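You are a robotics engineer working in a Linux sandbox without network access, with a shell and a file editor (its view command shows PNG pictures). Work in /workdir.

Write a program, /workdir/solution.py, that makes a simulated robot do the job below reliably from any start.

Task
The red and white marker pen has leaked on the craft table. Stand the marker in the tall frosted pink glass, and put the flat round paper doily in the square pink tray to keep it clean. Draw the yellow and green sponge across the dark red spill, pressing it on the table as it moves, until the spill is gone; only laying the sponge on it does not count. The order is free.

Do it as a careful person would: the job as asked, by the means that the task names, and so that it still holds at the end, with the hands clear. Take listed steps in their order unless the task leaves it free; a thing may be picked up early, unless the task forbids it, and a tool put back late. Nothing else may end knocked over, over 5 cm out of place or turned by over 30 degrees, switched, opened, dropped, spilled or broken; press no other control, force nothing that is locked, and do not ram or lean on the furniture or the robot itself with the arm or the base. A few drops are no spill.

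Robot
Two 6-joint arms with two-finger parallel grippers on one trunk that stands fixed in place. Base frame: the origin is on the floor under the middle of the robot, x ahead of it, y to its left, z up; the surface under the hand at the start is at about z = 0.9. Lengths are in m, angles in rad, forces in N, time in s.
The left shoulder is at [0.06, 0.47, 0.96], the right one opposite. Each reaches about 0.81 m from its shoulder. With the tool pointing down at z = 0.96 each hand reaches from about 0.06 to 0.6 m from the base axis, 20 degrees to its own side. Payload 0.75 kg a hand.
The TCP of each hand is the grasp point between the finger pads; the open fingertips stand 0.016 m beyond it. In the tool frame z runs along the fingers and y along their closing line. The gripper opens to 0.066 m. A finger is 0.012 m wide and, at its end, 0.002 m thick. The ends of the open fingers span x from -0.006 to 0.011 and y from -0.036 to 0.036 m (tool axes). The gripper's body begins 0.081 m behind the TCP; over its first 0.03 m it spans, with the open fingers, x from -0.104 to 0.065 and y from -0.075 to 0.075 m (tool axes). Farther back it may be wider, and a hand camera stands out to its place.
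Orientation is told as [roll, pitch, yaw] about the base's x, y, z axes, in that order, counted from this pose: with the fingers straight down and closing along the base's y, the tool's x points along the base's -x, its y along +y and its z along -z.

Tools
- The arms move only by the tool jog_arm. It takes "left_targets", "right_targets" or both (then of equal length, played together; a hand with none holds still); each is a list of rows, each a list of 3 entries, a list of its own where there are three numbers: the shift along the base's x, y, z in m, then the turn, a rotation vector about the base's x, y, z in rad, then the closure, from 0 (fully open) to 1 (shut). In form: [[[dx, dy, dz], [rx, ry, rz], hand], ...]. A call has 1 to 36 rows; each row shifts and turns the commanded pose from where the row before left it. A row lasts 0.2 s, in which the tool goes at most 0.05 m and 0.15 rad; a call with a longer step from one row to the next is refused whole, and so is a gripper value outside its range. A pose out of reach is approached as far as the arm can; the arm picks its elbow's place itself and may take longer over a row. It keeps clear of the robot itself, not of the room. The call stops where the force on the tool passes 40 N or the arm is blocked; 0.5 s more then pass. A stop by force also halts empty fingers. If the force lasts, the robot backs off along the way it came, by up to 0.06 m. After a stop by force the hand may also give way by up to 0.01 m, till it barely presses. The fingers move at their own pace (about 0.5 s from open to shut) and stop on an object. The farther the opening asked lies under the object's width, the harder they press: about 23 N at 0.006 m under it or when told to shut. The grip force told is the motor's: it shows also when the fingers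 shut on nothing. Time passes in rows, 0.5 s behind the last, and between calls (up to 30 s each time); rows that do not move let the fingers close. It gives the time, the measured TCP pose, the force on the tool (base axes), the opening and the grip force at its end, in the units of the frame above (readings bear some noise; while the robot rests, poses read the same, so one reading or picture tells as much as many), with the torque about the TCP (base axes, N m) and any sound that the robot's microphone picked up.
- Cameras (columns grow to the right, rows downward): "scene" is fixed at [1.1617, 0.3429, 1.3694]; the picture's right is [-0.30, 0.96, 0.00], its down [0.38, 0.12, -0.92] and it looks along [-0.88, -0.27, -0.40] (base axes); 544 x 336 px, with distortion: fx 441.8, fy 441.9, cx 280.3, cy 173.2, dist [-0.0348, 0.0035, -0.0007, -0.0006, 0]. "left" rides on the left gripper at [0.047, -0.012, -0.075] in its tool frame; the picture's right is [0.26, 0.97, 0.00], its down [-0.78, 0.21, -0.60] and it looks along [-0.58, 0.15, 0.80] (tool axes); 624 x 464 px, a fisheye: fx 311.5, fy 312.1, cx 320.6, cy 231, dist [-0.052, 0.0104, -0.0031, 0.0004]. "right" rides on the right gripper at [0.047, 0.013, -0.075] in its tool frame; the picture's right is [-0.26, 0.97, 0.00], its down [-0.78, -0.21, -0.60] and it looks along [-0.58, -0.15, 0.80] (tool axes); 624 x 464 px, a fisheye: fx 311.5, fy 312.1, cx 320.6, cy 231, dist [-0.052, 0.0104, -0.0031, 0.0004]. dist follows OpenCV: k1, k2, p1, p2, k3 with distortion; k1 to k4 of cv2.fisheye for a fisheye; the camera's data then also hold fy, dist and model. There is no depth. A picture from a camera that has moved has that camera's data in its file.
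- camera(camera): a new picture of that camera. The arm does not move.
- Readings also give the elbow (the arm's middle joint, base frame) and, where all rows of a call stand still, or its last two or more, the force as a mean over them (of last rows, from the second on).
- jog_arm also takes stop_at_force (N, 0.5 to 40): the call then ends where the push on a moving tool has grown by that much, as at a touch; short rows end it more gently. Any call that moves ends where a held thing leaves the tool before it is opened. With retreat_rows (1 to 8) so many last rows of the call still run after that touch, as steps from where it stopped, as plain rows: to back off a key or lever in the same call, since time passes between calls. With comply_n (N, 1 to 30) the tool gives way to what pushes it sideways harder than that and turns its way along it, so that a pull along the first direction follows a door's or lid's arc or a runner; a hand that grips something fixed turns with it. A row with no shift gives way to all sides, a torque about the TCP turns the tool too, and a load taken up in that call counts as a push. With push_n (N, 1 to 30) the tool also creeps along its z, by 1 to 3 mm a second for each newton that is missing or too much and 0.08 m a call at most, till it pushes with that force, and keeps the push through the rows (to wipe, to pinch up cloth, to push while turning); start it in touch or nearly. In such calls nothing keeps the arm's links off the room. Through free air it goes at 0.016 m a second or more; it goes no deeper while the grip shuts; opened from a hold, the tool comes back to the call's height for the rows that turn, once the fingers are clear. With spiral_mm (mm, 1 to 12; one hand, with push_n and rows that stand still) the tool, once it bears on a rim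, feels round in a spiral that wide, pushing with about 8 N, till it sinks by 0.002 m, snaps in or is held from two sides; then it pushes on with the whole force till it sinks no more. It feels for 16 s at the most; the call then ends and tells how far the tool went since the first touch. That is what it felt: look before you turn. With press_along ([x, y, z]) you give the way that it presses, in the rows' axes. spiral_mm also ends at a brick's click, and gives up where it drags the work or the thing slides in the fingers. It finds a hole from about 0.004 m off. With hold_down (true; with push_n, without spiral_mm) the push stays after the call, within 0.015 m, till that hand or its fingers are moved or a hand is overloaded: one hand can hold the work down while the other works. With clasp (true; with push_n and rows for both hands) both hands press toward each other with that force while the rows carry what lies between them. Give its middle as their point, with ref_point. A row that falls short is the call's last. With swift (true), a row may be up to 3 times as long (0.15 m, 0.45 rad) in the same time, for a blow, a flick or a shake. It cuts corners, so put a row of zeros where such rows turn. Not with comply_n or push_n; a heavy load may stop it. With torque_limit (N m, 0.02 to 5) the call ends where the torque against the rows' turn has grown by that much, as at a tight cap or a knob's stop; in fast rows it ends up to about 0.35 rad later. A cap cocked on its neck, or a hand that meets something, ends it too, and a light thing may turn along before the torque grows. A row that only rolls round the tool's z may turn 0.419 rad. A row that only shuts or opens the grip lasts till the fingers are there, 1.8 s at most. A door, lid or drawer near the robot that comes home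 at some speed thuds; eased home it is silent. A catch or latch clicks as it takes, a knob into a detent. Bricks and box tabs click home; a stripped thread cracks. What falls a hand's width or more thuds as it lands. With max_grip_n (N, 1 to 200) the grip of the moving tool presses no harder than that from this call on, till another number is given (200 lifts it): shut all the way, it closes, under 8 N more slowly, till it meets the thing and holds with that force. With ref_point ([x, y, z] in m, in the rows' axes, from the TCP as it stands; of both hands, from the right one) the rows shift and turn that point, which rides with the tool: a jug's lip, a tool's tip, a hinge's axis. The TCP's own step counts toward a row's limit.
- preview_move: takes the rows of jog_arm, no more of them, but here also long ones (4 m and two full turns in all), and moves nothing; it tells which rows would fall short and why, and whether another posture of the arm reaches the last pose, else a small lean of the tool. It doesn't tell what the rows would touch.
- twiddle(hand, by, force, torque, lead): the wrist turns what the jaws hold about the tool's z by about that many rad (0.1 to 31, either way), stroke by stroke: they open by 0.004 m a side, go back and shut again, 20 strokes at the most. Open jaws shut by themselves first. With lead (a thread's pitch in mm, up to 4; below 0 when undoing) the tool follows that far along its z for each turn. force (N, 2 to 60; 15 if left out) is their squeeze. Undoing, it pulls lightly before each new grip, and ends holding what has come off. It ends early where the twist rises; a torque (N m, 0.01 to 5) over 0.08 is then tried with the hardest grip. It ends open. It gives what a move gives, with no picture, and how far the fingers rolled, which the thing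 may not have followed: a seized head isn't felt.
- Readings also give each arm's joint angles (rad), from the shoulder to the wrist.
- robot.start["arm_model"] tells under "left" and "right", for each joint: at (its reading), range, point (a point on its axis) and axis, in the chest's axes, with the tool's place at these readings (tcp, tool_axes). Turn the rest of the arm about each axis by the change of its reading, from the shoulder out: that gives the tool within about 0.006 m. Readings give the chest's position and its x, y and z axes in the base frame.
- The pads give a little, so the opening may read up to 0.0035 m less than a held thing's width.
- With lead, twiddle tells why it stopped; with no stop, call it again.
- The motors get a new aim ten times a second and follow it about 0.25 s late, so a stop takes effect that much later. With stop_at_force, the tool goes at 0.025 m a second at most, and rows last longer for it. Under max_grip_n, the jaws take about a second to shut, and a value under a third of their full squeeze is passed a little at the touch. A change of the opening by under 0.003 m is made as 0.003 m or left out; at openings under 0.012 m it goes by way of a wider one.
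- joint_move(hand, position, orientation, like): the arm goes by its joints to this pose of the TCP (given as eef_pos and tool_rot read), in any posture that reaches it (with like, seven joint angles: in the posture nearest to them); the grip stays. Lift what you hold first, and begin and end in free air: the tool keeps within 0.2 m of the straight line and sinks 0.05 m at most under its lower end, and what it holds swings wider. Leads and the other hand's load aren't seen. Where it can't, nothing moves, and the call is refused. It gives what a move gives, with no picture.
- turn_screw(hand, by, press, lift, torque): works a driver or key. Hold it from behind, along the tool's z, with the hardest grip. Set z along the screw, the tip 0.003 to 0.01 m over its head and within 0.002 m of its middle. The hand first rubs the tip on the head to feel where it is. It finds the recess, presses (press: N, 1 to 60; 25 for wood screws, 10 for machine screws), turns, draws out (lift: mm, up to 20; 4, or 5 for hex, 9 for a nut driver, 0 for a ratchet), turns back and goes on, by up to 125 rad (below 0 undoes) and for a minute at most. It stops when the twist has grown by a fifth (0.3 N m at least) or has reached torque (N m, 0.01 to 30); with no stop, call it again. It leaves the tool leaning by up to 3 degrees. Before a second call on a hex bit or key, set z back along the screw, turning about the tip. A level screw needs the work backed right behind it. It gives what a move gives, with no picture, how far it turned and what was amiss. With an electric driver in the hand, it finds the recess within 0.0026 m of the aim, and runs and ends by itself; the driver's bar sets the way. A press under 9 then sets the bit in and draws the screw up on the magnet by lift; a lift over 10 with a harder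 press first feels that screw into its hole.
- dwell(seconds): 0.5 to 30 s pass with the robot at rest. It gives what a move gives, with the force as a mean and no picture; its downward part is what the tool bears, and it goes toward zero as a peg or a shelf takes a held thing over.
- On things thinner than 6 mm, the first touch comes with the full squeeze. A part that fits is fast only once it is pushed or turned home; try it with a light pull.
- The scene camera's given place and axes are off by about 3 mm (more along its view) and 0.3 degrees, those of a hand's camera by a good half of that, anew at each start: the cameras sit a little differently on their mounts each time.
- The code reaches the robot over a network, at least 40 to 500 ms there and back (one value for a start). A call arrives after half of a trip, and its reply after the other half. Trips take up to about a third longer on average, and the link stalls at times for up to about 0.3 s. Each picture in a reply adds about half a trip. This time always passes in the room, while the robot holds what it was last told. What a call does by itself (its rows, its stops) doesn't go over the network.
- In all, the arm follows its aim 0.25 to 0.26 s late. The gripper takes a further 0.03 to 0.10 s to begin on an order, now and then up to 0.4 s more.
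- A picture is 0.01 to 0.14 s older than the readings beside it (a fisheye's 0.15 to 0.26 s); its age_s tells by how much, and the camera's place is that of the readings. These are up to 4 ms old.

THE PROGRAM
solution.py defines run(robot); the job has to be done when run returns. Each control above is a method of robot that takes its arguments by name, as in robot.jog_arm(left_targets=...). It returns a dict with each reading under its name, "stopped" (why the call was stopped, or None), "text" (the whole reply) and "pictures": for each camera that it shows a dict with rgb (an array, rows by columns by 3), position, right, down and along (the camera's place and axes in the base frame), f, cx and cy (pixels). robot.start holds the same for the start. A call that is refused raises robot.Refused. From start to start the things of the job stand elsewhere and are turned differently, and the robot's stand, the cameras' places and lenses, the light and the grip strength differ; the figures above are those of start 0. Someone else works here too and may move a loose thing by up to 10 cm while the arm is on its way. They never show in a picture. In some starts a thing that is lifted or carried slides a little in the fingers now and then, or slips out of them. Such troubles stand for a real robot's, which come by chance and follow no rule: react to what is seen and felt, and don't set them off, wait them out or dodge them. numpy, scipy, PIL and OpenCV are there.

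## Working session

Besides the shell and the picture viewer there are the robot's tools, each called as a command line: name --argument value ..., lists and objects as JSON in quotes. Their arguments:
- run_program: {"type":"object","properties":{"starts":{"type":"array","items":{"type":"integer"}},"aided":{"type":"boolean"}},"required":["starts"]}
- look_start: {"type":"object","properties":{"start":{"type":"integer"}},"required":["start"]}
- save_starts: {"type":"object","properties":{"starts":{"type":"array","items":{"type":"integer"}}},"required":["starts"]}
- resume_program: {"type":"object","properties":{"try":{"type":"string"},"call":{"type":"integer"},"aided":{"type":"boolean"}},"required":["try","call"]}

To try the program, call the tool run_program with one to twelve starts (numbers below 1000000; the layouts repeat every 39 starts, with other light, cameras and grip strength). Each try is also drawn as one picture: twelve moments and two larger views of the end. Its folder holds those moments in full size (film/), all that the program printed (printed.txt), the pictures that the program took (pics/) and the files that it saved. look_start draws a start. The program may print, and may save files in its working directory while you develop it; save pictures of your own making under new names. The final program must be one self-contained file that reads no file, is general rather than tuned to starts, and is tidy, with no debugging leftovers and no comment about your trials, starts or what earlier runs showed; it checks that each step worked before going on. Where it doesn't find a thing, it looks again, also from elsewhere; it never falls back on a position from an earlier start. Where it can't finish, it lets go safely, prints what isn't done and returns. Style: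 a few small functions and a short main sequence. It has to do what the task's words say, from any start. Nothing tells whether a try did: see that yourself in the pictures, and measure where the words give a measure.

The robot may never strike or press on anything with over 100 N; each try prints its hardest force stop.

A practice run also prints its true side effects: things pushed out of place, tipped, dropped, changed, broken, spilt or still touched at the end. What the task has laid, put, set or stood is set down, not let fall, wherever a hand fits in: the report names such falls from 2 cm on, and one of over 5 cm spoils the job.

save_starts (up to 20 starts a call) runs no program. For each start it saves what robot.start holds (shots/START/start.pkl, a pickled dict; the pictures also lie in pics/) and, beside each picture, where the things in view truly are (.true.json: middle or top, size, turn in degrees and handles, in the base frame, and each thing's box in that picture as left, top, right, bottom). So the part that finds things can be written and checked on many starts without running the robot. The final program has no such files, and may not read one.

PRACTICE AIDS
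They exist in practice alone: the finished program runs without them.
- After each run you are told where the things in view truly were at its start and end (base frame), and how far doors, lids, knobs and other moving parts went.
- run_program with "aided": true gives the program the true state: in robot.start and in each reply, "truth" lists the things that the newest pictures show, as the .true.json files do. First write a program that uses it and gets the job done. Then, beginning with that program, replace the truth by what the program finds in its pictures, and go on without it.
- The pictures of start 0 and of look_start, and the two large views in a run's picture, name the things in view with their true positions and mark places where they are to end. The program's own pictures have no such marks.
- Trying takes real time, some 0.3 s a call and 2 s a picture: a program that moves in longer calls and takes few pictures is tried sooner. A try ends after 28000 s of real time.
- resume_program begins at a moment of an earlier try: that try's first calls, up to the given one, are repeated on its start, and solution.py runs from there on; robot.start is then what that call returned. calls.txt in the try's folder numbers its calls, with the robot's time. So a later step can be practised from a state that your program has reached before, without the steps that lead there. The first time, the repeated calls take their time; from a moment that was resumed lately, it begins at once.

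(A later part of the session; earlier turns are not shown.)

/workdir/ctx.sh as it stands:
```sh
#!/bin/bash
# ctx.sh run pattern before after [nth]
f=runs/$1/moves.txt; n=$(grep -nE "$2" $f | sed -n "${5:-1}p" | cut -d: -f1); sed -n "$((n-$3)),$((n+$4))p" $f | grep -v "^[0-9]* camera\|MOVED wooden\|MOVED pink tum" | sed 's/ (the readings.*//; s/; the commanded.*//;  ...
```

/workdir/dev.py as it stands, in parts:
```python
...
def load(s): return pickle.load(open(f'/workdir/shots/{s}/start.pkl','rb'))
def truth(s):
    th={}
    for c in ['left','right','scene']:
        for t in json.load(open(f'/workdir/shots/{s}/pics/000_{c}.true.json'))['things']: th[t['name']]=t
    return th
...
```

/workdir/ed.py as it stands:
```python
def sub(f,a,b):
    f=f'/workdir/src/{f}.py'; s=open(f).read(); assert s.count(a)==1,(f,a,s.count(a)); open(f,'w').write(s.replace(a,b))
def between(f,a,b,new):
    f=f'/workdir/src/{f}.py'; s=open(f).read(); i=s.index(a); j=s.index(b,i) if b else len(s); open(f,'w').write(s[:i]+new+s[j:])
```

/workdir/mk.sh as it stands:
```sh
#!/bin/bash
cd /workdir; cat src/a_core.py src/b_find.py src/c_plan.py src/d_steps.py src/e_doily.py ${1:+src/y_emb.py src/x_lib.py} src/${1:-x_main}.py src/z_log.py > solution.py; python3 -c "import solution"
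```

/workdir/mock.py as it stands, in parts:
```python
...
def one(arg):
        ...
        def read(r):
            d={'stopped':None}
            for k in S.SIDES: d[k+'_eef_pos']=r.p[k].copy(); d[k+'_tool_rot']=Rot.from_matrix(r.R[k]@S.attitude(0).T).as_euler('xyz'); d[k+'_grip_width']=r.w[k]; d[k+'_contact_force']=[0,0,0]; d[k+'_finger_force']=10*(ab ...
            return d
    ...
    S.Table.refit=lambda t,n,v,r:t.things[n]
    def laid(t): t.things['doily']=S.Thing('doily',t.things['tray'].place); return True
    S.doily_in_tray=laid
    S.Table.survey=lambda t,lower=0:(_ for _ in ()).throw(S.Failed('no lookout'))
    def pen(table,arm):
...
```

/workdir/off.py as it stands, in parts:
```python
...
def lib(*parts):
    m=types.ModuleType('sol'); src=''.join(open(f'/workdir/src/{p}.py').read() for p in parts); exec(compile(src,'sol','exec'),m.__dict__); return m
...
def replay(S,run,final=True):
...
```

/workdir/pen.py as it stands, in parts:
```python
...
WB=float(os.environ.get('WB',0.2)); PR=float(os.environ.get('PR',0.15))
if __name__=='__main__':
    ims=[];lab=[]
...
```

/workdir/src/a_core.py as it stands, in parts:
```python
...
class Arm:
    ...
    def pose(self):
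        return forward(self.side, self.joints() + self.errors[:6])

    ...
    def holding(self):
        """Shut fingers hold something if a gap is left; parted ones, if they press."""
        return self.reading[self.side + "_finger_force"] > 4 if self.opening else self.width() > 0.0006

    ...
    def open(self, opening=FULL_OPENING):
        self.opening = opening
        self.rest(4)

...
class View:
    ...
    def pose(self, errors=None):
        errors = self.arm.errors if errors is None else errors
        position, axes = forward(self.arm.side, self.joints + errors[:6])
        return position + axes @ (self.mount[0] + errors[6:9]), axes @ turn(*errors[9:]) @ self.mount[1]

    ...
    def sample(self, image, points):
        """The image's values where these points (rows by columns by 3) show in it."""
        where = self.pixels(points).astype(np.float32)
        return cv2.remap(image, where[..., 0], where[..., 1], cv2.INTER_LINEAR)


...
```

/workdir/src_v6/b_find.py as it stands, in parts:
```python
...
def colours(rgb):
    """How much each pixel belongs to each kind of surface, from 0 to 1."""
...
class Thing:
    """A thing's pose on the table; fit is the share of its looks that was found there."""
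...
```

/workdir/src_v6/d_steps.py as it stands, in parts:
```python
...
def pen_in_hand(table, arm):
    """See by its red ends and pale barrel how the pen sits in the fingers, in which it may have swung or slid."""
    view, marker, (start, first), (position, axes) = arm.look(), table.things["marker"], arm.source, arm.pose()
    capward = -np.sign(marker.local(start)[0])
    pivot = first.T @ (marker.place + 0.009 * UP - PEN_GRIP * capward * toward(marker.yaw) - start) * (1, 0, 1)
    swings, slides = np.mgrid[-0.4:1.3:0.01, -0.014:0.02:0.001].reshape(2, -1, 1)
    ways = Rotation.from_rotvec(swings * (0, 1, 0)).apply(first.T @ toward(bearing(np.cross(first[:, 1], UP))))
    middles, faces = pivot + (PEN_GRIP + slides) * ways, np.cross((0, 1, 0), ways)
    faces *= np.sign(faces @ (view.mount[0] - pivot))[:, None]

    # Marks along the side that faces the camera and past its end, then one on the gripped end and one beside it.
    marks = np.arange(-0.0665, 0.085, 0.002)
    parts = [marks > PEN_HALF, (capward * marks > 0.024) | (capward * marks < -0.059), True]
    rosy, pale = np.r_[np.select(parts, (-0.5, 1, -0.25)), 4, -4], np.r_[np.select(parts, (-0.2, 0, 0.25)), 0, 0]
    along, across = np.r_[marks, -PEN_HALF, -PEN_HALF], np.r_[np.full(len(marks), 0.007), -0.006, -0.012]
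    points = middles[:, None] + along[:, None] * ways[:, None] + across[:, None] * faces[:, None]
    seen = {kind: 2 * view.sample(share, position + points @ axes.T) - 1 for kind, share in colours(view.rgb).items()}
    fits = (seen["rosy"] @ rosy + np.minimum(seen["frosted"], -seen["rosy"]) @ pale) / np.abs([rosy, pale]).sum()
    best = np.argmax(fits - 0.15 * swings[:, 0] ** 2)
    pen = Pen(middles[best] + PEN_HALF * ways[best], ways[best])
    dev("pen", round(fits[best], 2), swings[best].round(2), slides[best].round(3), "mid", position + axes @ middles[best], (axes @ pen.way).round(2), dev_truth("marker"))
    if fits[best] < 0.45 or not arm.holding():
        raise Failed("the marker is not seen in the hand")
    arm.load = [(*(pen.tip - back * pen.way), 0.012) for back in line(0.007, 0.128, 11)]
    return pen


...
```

```bash
cd /workdir; python3 - <<'E'
s=open('mock.py').read()
s=s.replace("def laid(t): t.things['doily']=S.Thing('doily',t.things['tray'].place); return True","def laid(t):\n        if t.left.source is None or abs(t.left.source[1][2,1])<0.8: return False\n        t.things['doily']=S.Thing('doily',t.things['tray'].place); return True")
open('mock.py','w').write(s)
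E
L=20,21,30,31,36 python3 mock.py 0 | cut -c1-170; for s in 107 117 109 110; do echo == $s; cat runs/045_start$s/printed.txt | cut -c1-200; done; ./ctx.sh 045_start107 "MOVED marker" 8 8
```

```text
20  calls 176 y[(-0.07)] D tray[0.09 0.09]  tray[-0.09 -0.09] W r[ 0.53 -0.14]  r[ 0.44 -0.21]  r[ 0.46 -0.11]  r[ 0.28 -0.21]  | limit 0.2 glass 0.024
21  calls 219 y[(-0.04)] D tray[0.   0.13]  r[ 0.27 -0.21]  tray[-0.   -0.13] W r[ 0.52 -0.02]  r[ 0.37 -0.11]  r[ 0.53 -0.04]  r[ 0.43 -0.04]  r[ 0.27 -0.08]  | limit 0.
30  calls 195 y[(-0.03)] D tray[0.1 0.1]  r[ 0.39 -0.18]  tray[-0.1 -0.1] W r[ 0.57 -0.09]  r[ 0.46 -0.1 ]  r[ 0.55 -0.15]  r[ 0.39 -0.08]  | limit 0.2 glass 0.077
31  calls 195 y[(-0.04)] D tray[0.04 0.1 ]  r[ 0.34 -0.18]  tray[-0.04 -0.1 ] W r[ 0.57 -0.09]  r[ 0.51 -0.16]  r[ 0.49 -0.04]  r[ 0.34 -0.12]  | limit 0.2 glass 0.027
36  calls 200 y[(0.22)] D tray[0.04 0.1 ]  l[0.35 0.08]  tray[-0.04 -0.1 ] W l[0.55 0.18]  l[0.41 0.12]  l[0.52 0.16]  l[0.47 0.13]  l[0.31 0.18]  | limit 0.2 glass 0.07
== 107
Could not stand the marker in the glass: the fingers missed the marker
== 117
Could not stand the marker in the glass: the right arm stopped in row 4 (right hand): the held thing left the tool; the commanded pose is now the measured one
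Could not stand the marker in the glass: the fingers missed the marker
== 109
Could not stand the marker in the glass: the marker is not seen in the hand
== 110
Could not put the doily in the tray: the left arm stopped in row 3 (left hand): the held thing left the tool; the commanded pose is now the measured one
 # fit marker 1 0.13 fit 0.76 [0.441 -0.182] 92 true [0.436 -0.182 0.909] 92.0 0
 # best 0.42 [0.4428 -0.2339 0.9205] [-0.01 0.15 -0.99]
75 r 8 [0.4427 -0.2467 1.0853] [-0.04 0.18 -0.98] F [20.0 10.0 9.8] w 0.045 0.1 
76 r 3 [0.4403 -0.2475 0.9867] [0. 0.16 -0.99] F [12.0 4.8 3.4] w 0.045 0.1 
77 r 2 [0.4398 -0.2476 0.9857] [0. 0.16 -0.99] F [10.9 4.6 3.4] w 0.045 0.0 
 # fit marker 1 0 fit 0.51 [0.438 -0.184] 95 true [0.436 -0.182 0.909] 92.0 0
 # fit marker 1 0.05 fit 0.48 [0.444 -0.184] 89 true [0.436 -0.182 0.909] 92.0 0
 # MOVED marker pen [0.436 -0.182 0.909] [0.467 -0.223 0.909] 92.0 91.0
79 r 3 [0.4421 -0.232 0.9566] [0.02 0.16 -0.99] F [2.1 0.7 5.9] w 0.045 0.0 
 # MOVED marker pen [0.467 -0.223 0.909] [0.473 -0.232 0.909] 91.0 91.0
80 r 1 [0.4421 -0.2314 0.9448] [-0. 0.15 -0.99] F [1.5 2.5 6.4] w 0.045 0.1 
81 r 1 [0.4429 -0.2338 0.9442] [-0.01 0.15 -0.99] F [-2.7 -1.3 2.0] w 0.045 0.0 
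82 r 3 [0.4426 -0.2358 0.9227] [-0.01 0.15 -0.99] F [1.6 1.6 5.4] w 0.045 0.1 
83 r 4 [0.4423 -0.2365 0.9202] [-0.01 0.15 -0.99] F [3.1 3.3 5.5] w 0.0 19.5 
84 r 4 [0.4422 -0.2369 0.9198] [-0.01 0.15 -0.99] F [-0.6 0.2 3.4] w 0.0248 0.1 
85 r 3 [0.4399 -0.2451 0.9601] [-0.05 0.13 -0.99] F [0.5 0.1 -9.0] w 0.0248 0.0 
```

```bash
cd /workdir; ls runs/045_start107; grep -l "MOVED frosted" runs/*/moves.txt | head -20; for s in 100 101 102 103 104 105 107 108 109 110 111 117; do echo "== $s: $(grep -m3 MOVED runs/045_start$s/moves.txt | cut -c12-90 | tr '\n' '|')"; done
```

```text
calls.txt
film
film.png
log.pkl
moves.txt
pics
printed.txt
solution.py
== 100: marker pen [0.536, -0.228, 0.909] [0.564, -0.237, 0.909] 38.0 37.0|marker pen [0.564, -0.237, 0.909] [0.63, -0.25, 0.91] 37.0 34.0|flat paper doily [0.432, 0.048, 0.9] [0.326, 0.054, 0.9]  |
== 101: sponge [0.306, -0.142, 0.915] [0.304, -0.163, 0.916]  |sponge [0.304, -0.163, 0.916] [0.303, -0.173, 0.916]  |flat paper doily [0.381, -0.001, 0.9] [0.273, -0.018, 0.9]  |
== 102: doily tray [0.528, 0.18, 0.911] [0.537, 0.178, 0.911] -8.0 -9.0|flat paper doily [0.383, -0.005, 0.9] [0.274, 0.009, 0.9]  |flat paper doily [0.267, 0.009, 0.9] [0.259, 0.014, 0.9]  |
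== 103: marker pen [0.271, -0.322, 0.984] [0.272, -0.322, 0.976] -170.0 -50.0|flat paper doily [0.381, 0.099, 0.9] [0.275, 0.102, 0.9]  |flat paper doily [0.275, 0.102, 0.9] [0.265, 0.102, 0.9]  |
== 104: marker pen [0.277, -0.322, 0.987] [0.277, -0.322, 0.976] -177.0 -19.0|flat paper doily [0.382, 0.047, 0.9] [0.281, 0.047, 0.9]  |flat paper doily [0.281, 0.047, 0.9] [0.269, 0.047, 0.9]  |
== 105: marker pen [0.407, -0.473, 0.985] [0.406, -0.474, 0.976] 18.0 -65.0|flat paper doily [0.382, 0.048, 0.9] [0.278, 0.047, 0.9]  |flat paper doily [0.278, 0.047, 0.9] [0.268, 0.048, 0.9]  |
== 107: marker pen [0.436, -0.182, 0.909] [0.467, -0.223, 0.909] 92.0 91.0|marker pen [0.467, -0.223, 0.909] [0.473, -0.232, 0.909] 91.0 91.0|flat paper doily [0.433, 0.047, 0.9] [0.325, 0.047, 0.9]  |
== 108: marker pen [0.364, -0.378, 0.986] [0.363, -0.38, 0.977] -81.0 25.0|sponge [0.389, -0.08, 0.916] [0.384, -0.096, 0.915]  |sponge [0.384, -0.096, 0.915] [0.385, -0.125, 0.916]  |
== 109: marker pen [0.312, -0.432, 0.985] [0.314, -0.434, 0.976] 128.0 -53.0|sponge [0.336, -0.12, 0.916] [0.334, -0.131, 0.915]  |sponge [0.334, -0.131, 0.915] [0.335, -0.156, 0.916]  |
== 110: sponge [0.349, -0.045, 0.915] [0.34, -0.068, 0.916]  |sponge [0.34, -0.068, 0.916] [0.336, -0.078, 0.916]  |flat paper doily [0.381, 0.099, 0.9] [0.276, 0.083, 0.9]  |
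== 111: marker pen [0.275, -0.451, 0.984] [0.274, -0.452, 0.976] -13.0 55.0|flat paper doily [0.381, 0.048, 0.9] [0.274, 0.05, 0.9]  |flat paper doily [0.274, 0.05, 0.9] [0.266, 0.05, 0.9]  |
== 117: marker pen [0.531, -0.227, 0.909] [0.496, -0.27, 0.908] -3.0 -4.0|marker pen [0.318, -0.366, 0.986] [0.318, -0.366, 0.976] -53.0 -72.0|flat paper doily [0.433, 0.046, 0.9] [0.327, 0.013, 0.9]  |
```

```bash
cd /workdir; ./ctx.sh 045_start109 "# pen" 12 6 1 | cut -c1-170; echo; grep -n "# pen" runs/045_start109/moves.txt | cut -c1-150; echo; ./ctx.sh 045_start110 "left the tool" 8 22
```

```text
68 r 3 [0.4361 -0.4505 0.9852] [0.11 0.43 -0.9 ] F [7.2 0.0 5.5] w 0.045 0.1 
69 r 2 [0.4362 -0.4508 0.9833] [0.11 0.43 -0.9 ] F [5.8 -1.6 4.5] w 0.045 0.0 
 # fit marker 1 0 fit 0.39 [0.461 -0.367] 77 true [0.461 -0.366 0.909] 79.0 0
 # fit marker 1 0.05 fit 0.39 [0.461 -0.367] 77 true [0.461 -0.366 0.909] 79.0 0
71 r 3 [0.445 -0.4265 0.9512] [0.1 0.43 -0.9 ] F [2.1 -1.2 6.9] w 0.045 0.1 
72 r 1 [0.4442 -0.4255 0.9481] [0.09 0.42 -0.9 ] F [2.3 -0.7 6.1] w 0.045 0.0 
73 r 3 [0.4436 -0.4254 0.9212] [0.09 0.42 -0.9 ] F [1.8 -0.8 5.2] w 0.045 0.1 
74 r 4 [0.4435 -0.4246 0.9206] [0.09 0.43 -0.9 ] F [1.1 -0.1 4.8] w 0.0156 30.8 
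75 r 4 [0.4423 -0.4256 0.9635] [0.05 0.43 -0.9 ] F [-2.2 -0.4 -9.9] w 0.0156 31.5 
76 r 2 [0.4424 -0.4255 0.9645] [0.06 0.43 -0.9 ] F [-1.4 -0.4 -9.1] w 0.0156 30.6 
 # pen 0.24 [0.02] [0.003] mid [0.4542 -0.3697 0.9514] [0.21 0.98 -0.03] true [0.46 -0.366 0.953] 78.0 3
78 r 1 [0.4461 -0.4257 0.9648] [0.09 0.42 -0.9 ] F [16.8 -3.4 2.4] w 0.0156 30.9 
79 r 1 [0.4432 -0.425 0.9545] [0.1 0.43 -0.9 ] F [12.1 -3.3 2.9] w 0.0156 31.0 
80 r 4 [0.442 -0.4248 0.9286] [0.11 0.42 -0.9 ] F [2.7 -1.5 6.8] w 0.0156 31.2 
81 r 1 [0.4413 -0.4242 0.9206] [0.09 0.43 -0.9 ] F [-14.5 -0.1 3.7] w 0.0156 30.7 
82 r 4 [0.4415 -0.4242 0.9208] [0.09 0.43 -0.9 ] F [1.1 0.0 0.4] w 0.0406 0.1 
83 r 4 [0.4363 -0.4467 0.9589] [0.05 0.44 -0.9 ] F [-1.6 1.9 -8.8] w 0.0406 0.1 

83:   # pen 0.24 [0.02] [0.003] mid [ 0.4542 -0.3697  0.9514] [ 0.21  0.98 -0.03] true [0.46, -0.366, 0.953] 78.0 3
132:   # pen 0.9 [-0.01] [-0.001] mid [ 0.4524 -0.3683  0.9553] [-0.22 -0.97  0.03] true [0.458, -0.363, 0.955] 79.0 2
145:   # pen 0.81 [0.02] [0.] mid [ 0.3114 -0.4381  1.0977] [ 0.03 -0.03 -1.  ] true [0.315, -0.436, 1.1] 124.0 92

203 l 1 [0.3489 0.2242 0.947 ] [-0.01 0. -1. ] F [-11.3 10.6 -4.5] w 0.0348 0.1 
204 l 1 [0.3504 0.2215 0.9494] [-0. 0. -1.] F [-11.3 11.9 -5.0] w 0.0348 0.0 
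205 l 3 [0.3509 0.2193 0.9292] [0.01 0. -1. ] F [2.8 -1.2 7.1] w 0.0348 0.0 
206 l 1 [0.3482 0.221 0.9234] [0. -0. -1.] F [2.3 -3.0 6.8] w 0.0348 0.0 
207 l 4 [0.3485 0.2213 0.9229] [0. -0. -1.] F [-0.8 -0.2 5.9] w 0.0041 23.3 
208 l 2 [0.345 0.2246 0.9255] [-0.02 0.02 -1. ] F [-4.8 4.0 -7.1] w 0.0037 23.5 
209 l 2 [0.3477 0.2224 0.9309] [-0.02 0.01 -1. ] F [-1.4 1.7 -9.6] w 0.0034 23.4 
210 l 1 [0.3491 0.2212 0.9375] [0. -0. -1.] F [3.8 -2.6 -4.4] w 0.0032 22.8 
211 l 3 [0.336 0.1802 0.9507] [0.03 -0.03 -1. ] F [1.1 -2.9 2.2] w 0.0 17.9 row 3 (left hand): the held thing left the tool
212 l 4 [0.3365 0.1801 0.9506] [0.03 -0.03 -1. ] F [4.2 -4.0 3.1] w 0.025 0.1 
213 l 3 [0.3343 0.1822 0.9968] [0.01 -0.01 -1. ] F [-0.2 0.5 -9.4] w 0.025 0.0 
214 l 4 [0.3342 0.1826 0.9996] [0.01 -0.01 -1. ] F [-1.6 0.8 -9.7] w 0.066 0.0 
215 l 4 [0.3348 0.183 1.1308] [0.04 -0.04 -1. ] F [-12.5 13.4 -12.7] w 0.066 0.1 
216 l 26 [0.2868 0.4457 1.1994] [-0.04 0.01 -1. ] F [-0.6 -1.0 -10.5] w 0.066 0.1 
217 l 10 [0.2507 0.0998 1.1273] [0. -0.01 -1. ] F [-8.9 17.6 -14.0] w 0.066 0.0 
218 l 2 [0.2508 0.0982 1.1275] [0.01 -0.01 -1. ] F [-9.1 18.8 -14.8] w 0.066 0.0 
 # fit doily 1 0.13 fit 0.60 [0.265 0.082] 0 true [0.265 0.083 0.9] 
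220 l 6 [0.3766 0.264 1.1326] [-0.09 0.06 -0.99] F [-10.9 7.2 -14.2] w 0.066 0.1 
221 l 2 [0.3772 0.2646 1.133 ] [-0.09 0.06 -0.99] F [-11.7 7.1 -12.5] w 0.066 0.0 
 # fit tray 1 0.13 fit 0.78 [0.376 0.283] -13 true [0.376 0.285 0.911] -103.0 0
223 l 6 [0.259 0.1002 1.1292] [-0. -0. -1.] F [-9.8 19.0 -12.2] w 0.066 0.1 
224 l 2 [0.2586 0.0993 1.1294] [-0. -0. -1.] F [-9.0 17.7 -12.2] w 0.066 0.0 
 # fit doily 1 0.13 fit 0.60 [0.264 0.082] 0 true [0.265 0.083 0.9] 
226 l 4 [0.2581 0.0983 1.1295] [-0. -0. -1.] F [-8.2 16.4 -12.0] w 0.0451 0.0 
 # best 0.64 [0.1975 0.0823 0.904 ] [0.97 0. -0.25]
227 l 14 [0.1412 0.0748 1.0733] [0.97 0. -0.26] F [-6.0 -17.3 -0.9] w 0.0451 0.0 
228 l 4 [0.1451 0.0831 0.9693] [0.97 -0.02 -0.24] F [-1.2 -3.8 4.0] w 0.0451 0.0 
229 l 4 [0.1427 0.0857 0.9014] [0.97 0. -0.25] F [1.4 1.6 4.5] w 0.0451 0.1 
```

```bash
cd /workdir; cat pk.py; python3 pk.py 2 1 045_start109 70 77; ls runs/045_start109/pics | head -50 | tr '\n' ' '
```

```text
"""pk.py run ncols scale n1 n2 ... : pictures by my call numbers"""
import sys,glob,cv2,pickle,os,numpy as np
from dev import sheet
ims=[];lab=[]
n=int(sys.argv[1]); sc=float(sys.argv[2])
for a in sys.argv[3:]:
    if 'start' in a:
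        d=sorted(glob.glob(f'/workdir/runs/{a}'))[-1]; L=pickle.load(open(d+'/log.pkl','rb'))
        fs=sorted((f for f in glob.glob(d+'/pics/*.png') if not os.path.basename(f).startswith('000')),key=lambda f:int(os.path.basename(f).split('_')[0])); continue
    i=min(range(len(L)),key=lambda i:abs(L[i]['n']-int(a))); im=cv2.imread(fs[i])
    im=cv2.copyMakeBorder(im,0,464-im.shape[0],0,624-im.shape[1],0)
    ims.append(cv2.resize(im,None,fx=sc,fy=sc,interpolation=cv2.INTER_AREA)); lab.append(f"{os.path.basename(d)[9:]}:{L[i]['n']}")
sheet(ims,n,'/workdir/pics/v.png',lab,rgb=False)
000_left.json 000_left.png 000_right.json 000_right.png 000_scene.json 000_scene.png 008_left.json 008_left.png 012_left.json 012_left.png 016_left.json 016_left.png 020_left.json 020_left.png 024_left.json 024_left.png 028_left.json 028_left.png 032_left.json 032_left.png 036_left.json 036_left.png 042_right.json 042_right.png 046_right.json 046_right.png 050_right.json 050_right.png 054_right.json 054_right.png 058_right.json 058_right.png 062_right.json 062_right.png 066_right.json 066_right.png 070_right.json 070_right.png 077_right.json 077_right.png 080_right.json 080_right.png 084_right.json 084_right.png 090_right.json 090_right.png 098_right.json 098_right.png 112_right.json 112_right.png 
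```

View /workdir/pics/v.png

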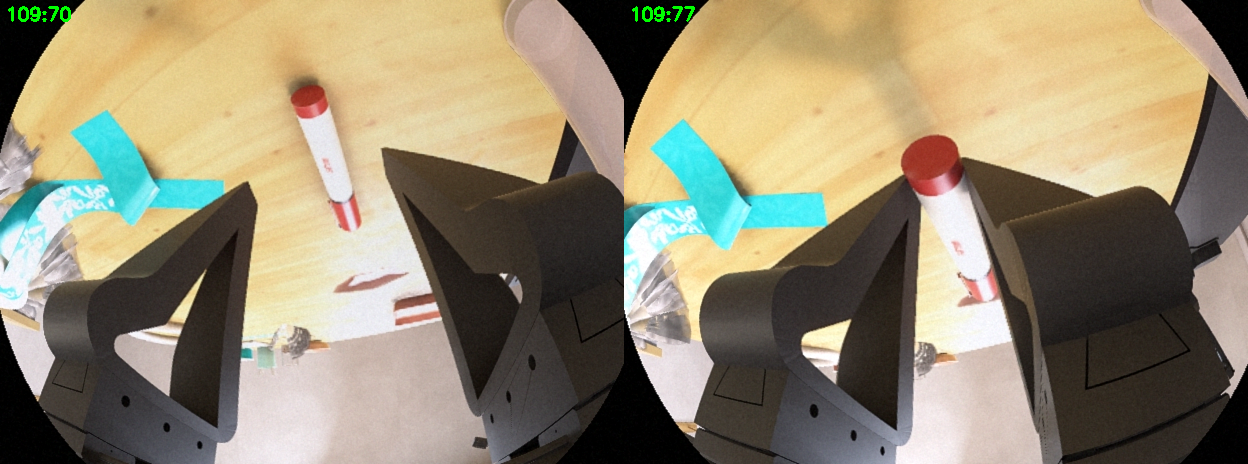

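```bash
cd /workdir; cat off.py; ls *.py | tr '\n' ' '; grep -l "# pen" runs/*/moves.txt | wc -l
```

```text
"""offline replay helpers"""
import sys,glob,pickle,os,types,numpy as np,cv2
from dev import sheet
np.set_printoptions(precision=4,suppress=True,linewidth=200)
def lib(*parts):
    m=types.ModuleType('sol'); src=''.join(open(f'/workdir/src/{p}.py').read() for p in parts); exec(compile(src,'sol','exec'),m.__dict__); return m
class R: start=None
def replay(S,run,final=True):
    d=sorted(glob.glob(f'/workdir/runs/{run}'))[-1]; L=pickle.load(open(d+'/log.pkl','rb'))
    fs=sorted((f for f in glob.glob(d+"/pics/*.png") if not os.path.basename(f).startswith("000")),key=lambda f:int(os.path.basename(f).split("_")[0]))
    arms=[S.Arm(R,s) for s in S.SIDES]; views=[]
    for e,f in zip(L,fs):
        if e['cam']=='scene': continue
        assert e['cam'] in os.path.basename(f)
        a=arms[e['cam']=='right']; a.reading=e['reading']; pic=dict(e['pic']); pic['rgb']=cv2.imread(f)[...,::-1]
        a.load=e.get('load',[]); a.errors=e['errors'][e['cam']=='right']; v=S.View(a,pic); v.n=e['n']; v.things=e.get('things'); v.truth=e['truth']; v.name=os.path.basename(f)[:-4]; v.file=f; views.append(v)
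    for a,e in zip(arms,L[-1]['errors']): a.errors=e
    return arms,views
def surveys(): return sorted((os.path.basename(d) for d in glob.glob('/workdir/runs/01[2345]_*') if os.path.exists(d+'/log.pkl')),key=lambda n:int(n.split('start')[1]))
def show(im): return np.ascontiguousarray(im[::-1,::-1])
ba.py ba2.py ba3.py ba4.py dev.py ed.py emb.py ev.py fb.py fitbox.py kin.py laid.py lay.py mock.py off.py ov.py pen.py pk.py pv.py solution.py t.py tilt.py x1.py xlib.py 26
```

```bash
cd /workdir; cat pen.py; cat > pen2.py <<'E'
from off import *
import re
from multiprocessing import Pool
def cases(run):
    S=lib('a_core','b_find','c_plan','d_steps'); ns=[]; n=0
    for l in open(f'runs/{run}/moves.txt'):
        if l[0].isdigit(): n=int(l.split()[0])
        elif '# pen' in l: ns.append(n)
    try: arms,views=replay(S,run)
    except Exception as e: return []
    L={e['n']:e for e in pickle.load(open(f'runs/{run}/log.pkl','rb'))}; out=[]; src=None
    for v in views:
        if v.n not in ns or not L[v.n].get('things') or not len(L[v.n].get('load',[])): continue
        e=L[v.n]; arm=v.arm; arm.reading=e['reading']; arm.errors=e['errors'][1]; arm.opening=0
        m=S.Thing('marker',e['things']['marker'][1],e['things']['marker'][2]); load=np.array(e['load'])
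        if abs(load[0,3]-0.009)<1e-6:
            first=arm.pose()[1]; src=(m.place+0.009*S.UP-first@load[5,:3],first)
        if src is None: continue
        arm.source=src; arm.look=lambda:v; T=types.SimpleNamespace(things={'marker':m}); got=[]
        S.dev=lambda *a:got.append(a); S.dev_truth=lambda n:''
        try: S.pen_in_hand(T,arm)
        except S.Failed: pass
        g=got[0]; t=v.truth.get('marker pen')
        out.append((run,v.n,g[1],g[2][0],g[3][0],((g[5]-t['centre'])*1000).round() if t else None,arm.holding()))
    return out
if __name__=='__main__':
    runs=[f.split('/')[1] for f in sorted(glob.glob('runs/0[3-9]*/moves.txt')) if '# pen' in open(f).read()]
    res=[r for rs in Pool(2).map(cases,runs) for r in rs]; pickle.dump(res,open(sys.argv[1],'wb'))
    print(len(res),'fits sorted',sorted(float(r[2]) for r in res))
    if len(sys.argv)>2:
        old=pickle.load(open(sys.argv[2],'rb'))
        for a,b in zip(old,res):
            if abs(a[3]-b[3])>0.035 or abs(a[4]-b[4])>0.0025 or min(a[2],b[2])<0.65: print(a[:6],'->',b[2:])
E
python3 pen2.py p0.pkl
```

```text
from off import *
import re
S=lib('a_core','b_find'); line,turn,colours,ramp=S.line,S.turn,S.colours,S.ramp
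import itertools
PEN_HALF,PEN_GRIP=0.0675,0.054
def cases():
    for d in sorted(glob.glob('runs/0*')):
        if not os.path.exists(d+'/moves.txt') or int(d[5:8])<22: continue
        n=0; ns=[]
        for l in open(d+'/moves.txt'):
            w=l.split()
            if w and w[0].isdigit(): n=int(w[0])
            if len(w)>1 and w[1]=='pen': ns.append(n)
        if not ns: continue
        arms,views=replay(S,os.path.basename(d)); L={e['n']:e for e in pickle.load(open(d+'/log.pkl','rb'))}
        first=None
        for v in views:
            if v.n in ns:
                e=L[v.n]; load=np.array(e['load'])
                if abs(load[0,3]-0.009)<1e-6: first=load
                v.arm.reading=e['reading']; v.arm.errors=e['errors'][1]
                yield os.path.basename(d)[9:],v,first
def fit_pen(view,load):
    position,axes=view.arm.pose()
    ends=load[[0,-1],:3]*(1,0,1); capward=1 if np.linalg.norm(ends[0])<np.linalg.norm(ends[1]) else -1
    ends=ends[::capward]; along=(ends[1]-ends[0])/np.linalg.norm(ends[1]-ends[0]); pivot=ends.mean(axis=0)-PEN_GRIP*along
    c=colours(view.rgb)
    smooth = cv2.GaussianBlur(view.rgb.astype(np.float32), (0, 0), 0.8) + 5
    red, yellow = np.log(smooth[..., 0] / smooth[..., 1]), np.log(smooth[..., 1] / smooth[..., 2])
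    redness=np.maximum.reduce([c['red'],c['ink'],c['pink']*ramp(red,0.15,0.3)]); white=c['frosted']*(1-redness)
    marks=np.arange(-0.0665,0.085,0.002)
    isred=((capward*marks>0.024)|(capward*marks<-0.059))&(marks<PEN_HALF); barrel=~isred&(marks<PEN_HALF)
    wr=np.r_[np.where(isred,1.0,np.where(barrel,-0.25,-0.5)),4,-4]; ww=np.r_[0.25*barrel-WB*(marks>PEN_HALF),0,0]
    hy=np.array(list(itertools.product(np.arange(-0.4,1.3,0.01),np.arange(-0.014,0.02,0.001)))); tilt,slide=hy.T
    way=S.Rotation.from_rotvec(np.outer(tilt,(0,1,0))).apply(along)
    facing=np.cross((0,1,0),way); facing*=np.sign(facing@(view.mount[0]-pivot))[:,None]
    middle=pivot+(PEN_GRIP+slide)[:,None]*way
    al=np.r_[marks,-PEN_HALF,-PEN_HALF]; out=np.r_[[0.007]*len(marks),-0.006,-0.012]
    pts=middle[:,None]+al[:,None]*way[:,None]+out[:,None]*facing[:,None]
    w=position+pts@axes.T
    f=((2*view.sample(redness,w)-1)@wr+(2*view.sample(white,w)-1)@ww)/(np.abs(wr).sum()+np.abs(ww).sum())
    i=(f-PR*tilt**2).argmax()
    return (f[tilt>0.8].max()*100,f[i],tilt[i],slide[i],middle[i],way[i],view.pixels(w[i][:68])),redness,white
WB=float(os.environ.get('WB',0.2)); PR=float(os.environ.get('PR',0.15))
if __name__=='__main__':
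    ims=[];lab=[]
    for run,v,load in cases():
        (s,f,tilt,slide,mid,way,px),r,w=fit_pen(v,load); p,A=v.arm.pose(); t=v.truth.get('marker pen')
        print(run,v.n,f"{s:.0f} {f:.2f} tilt {tilt:.2f} slide {slide:.3f} err",((p+A@mid-t['centre'])*1000).round(0),(A@way).round(2),t.get('tilt'))
        im=v.rgb.copy(); 
        for q in px[::4]: cv2.circle(im,tuple(q.astype(int).tolist()),1,(0,0,255),-1)
        m=(np.dstack([r,w,w])*255).astype(np.uint8)
        ims.append(np.hstack([im[100:330,270:410],m[100:330,270:410]])[::1,::1]); lab.append(f"{run}:{v.n}")
    sheet([cv2.resize(i,None,fx=0.6,fy=0.6) for i in ims],8,'pics/v.png',lab)
43 fits sorted [0.24, 0.71, 0.74, 0.77, 0.77, 0.77, 0.77, 0.79, 0.8, 0.8, 0.81, 0.81, 0.82, 0.82, 0.82, 0.84, 0.84, 0.85, 0.85, 0.85, 0.86, 0.87, 0.88, 0.88, 0.89, 0.89, 0.9, 0.9, 0.9, 0.91, 0.92, 0.92, 0.92, 0.92, 0.93, 0.93, 0.94, 0.94, 0.96, 0.96, 0.96, 0.96, 0.97]
```

```bash
cd /workdir; python3 - <<'E'
from ed import *
sub('d_steps','''    seen = {kind: 2 * view.sample(share, position + points @ axes.T) - 1 for kind, share in colours(view.rgb).items()}
    fits = (seen["rosy"] @ rosy + np.minimum(seen["frosted"], -seen["rosy"]) @ pale) / np.abs([rosy, pale]).sum()
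''','''    shares = colours(view.rgb)
    shares["rosy"] = cv2.morphologyEx(shares["rosy"], cv2.MORPH_CLOSE, np.ones((1, 15)))  # across streaks of glare
    red, white = (2 * view.sample(shares[kind], position + points @ axes.T) - 1 for kind in ("rosy", "frosted"))
    fits = (red @ rosy + np.minimum(white, -red) @ pale) / np.abs([rosy, pale]).sum()
''')
E
python3 pen2.py p1.pkl p0.pkl
```

```text
43 fits sorted [0.68, 0.74, 0.75, 0.76, 0.76, 0.76, 0.78, 0.78, 0.78, 0.8, 0.81, 0.81, 0.81, 0.82, 0.82, 0.82, 0.83, 0.83, 0.85, 0.85, 0.86, 0.86, 0.86, 0.87, 0.88, 0.88, 0.88, 0.89, 0.89, 0.9, 0.9, 0.92, 0.92, 0.92, 0.92, 0.92, 0.93, 0.93, 0.94, 0.95, 0.95, 0.96, 0.96]
('039_start73', 89, np.float64(0.77), np.float64(0.0), np.float64(0.005), array([ 4.,  2., -3.])) -> (np.float64(0.74), np.float64(-0.01), np.float64(0.002), array([ 4.,  2., -0.]), True)
('045_start109', 77, np.float64(0.24), np.float64(0.0), np.float64(0.004), array([-6., -3., -0.])) -> (np.float64(0.85), np.float64(0.01), np.float64(0.004), array([-6., -3., -1.]), True)
```

```bash
cd /workdir; ./mk.sh
```

```text
(no output)
```

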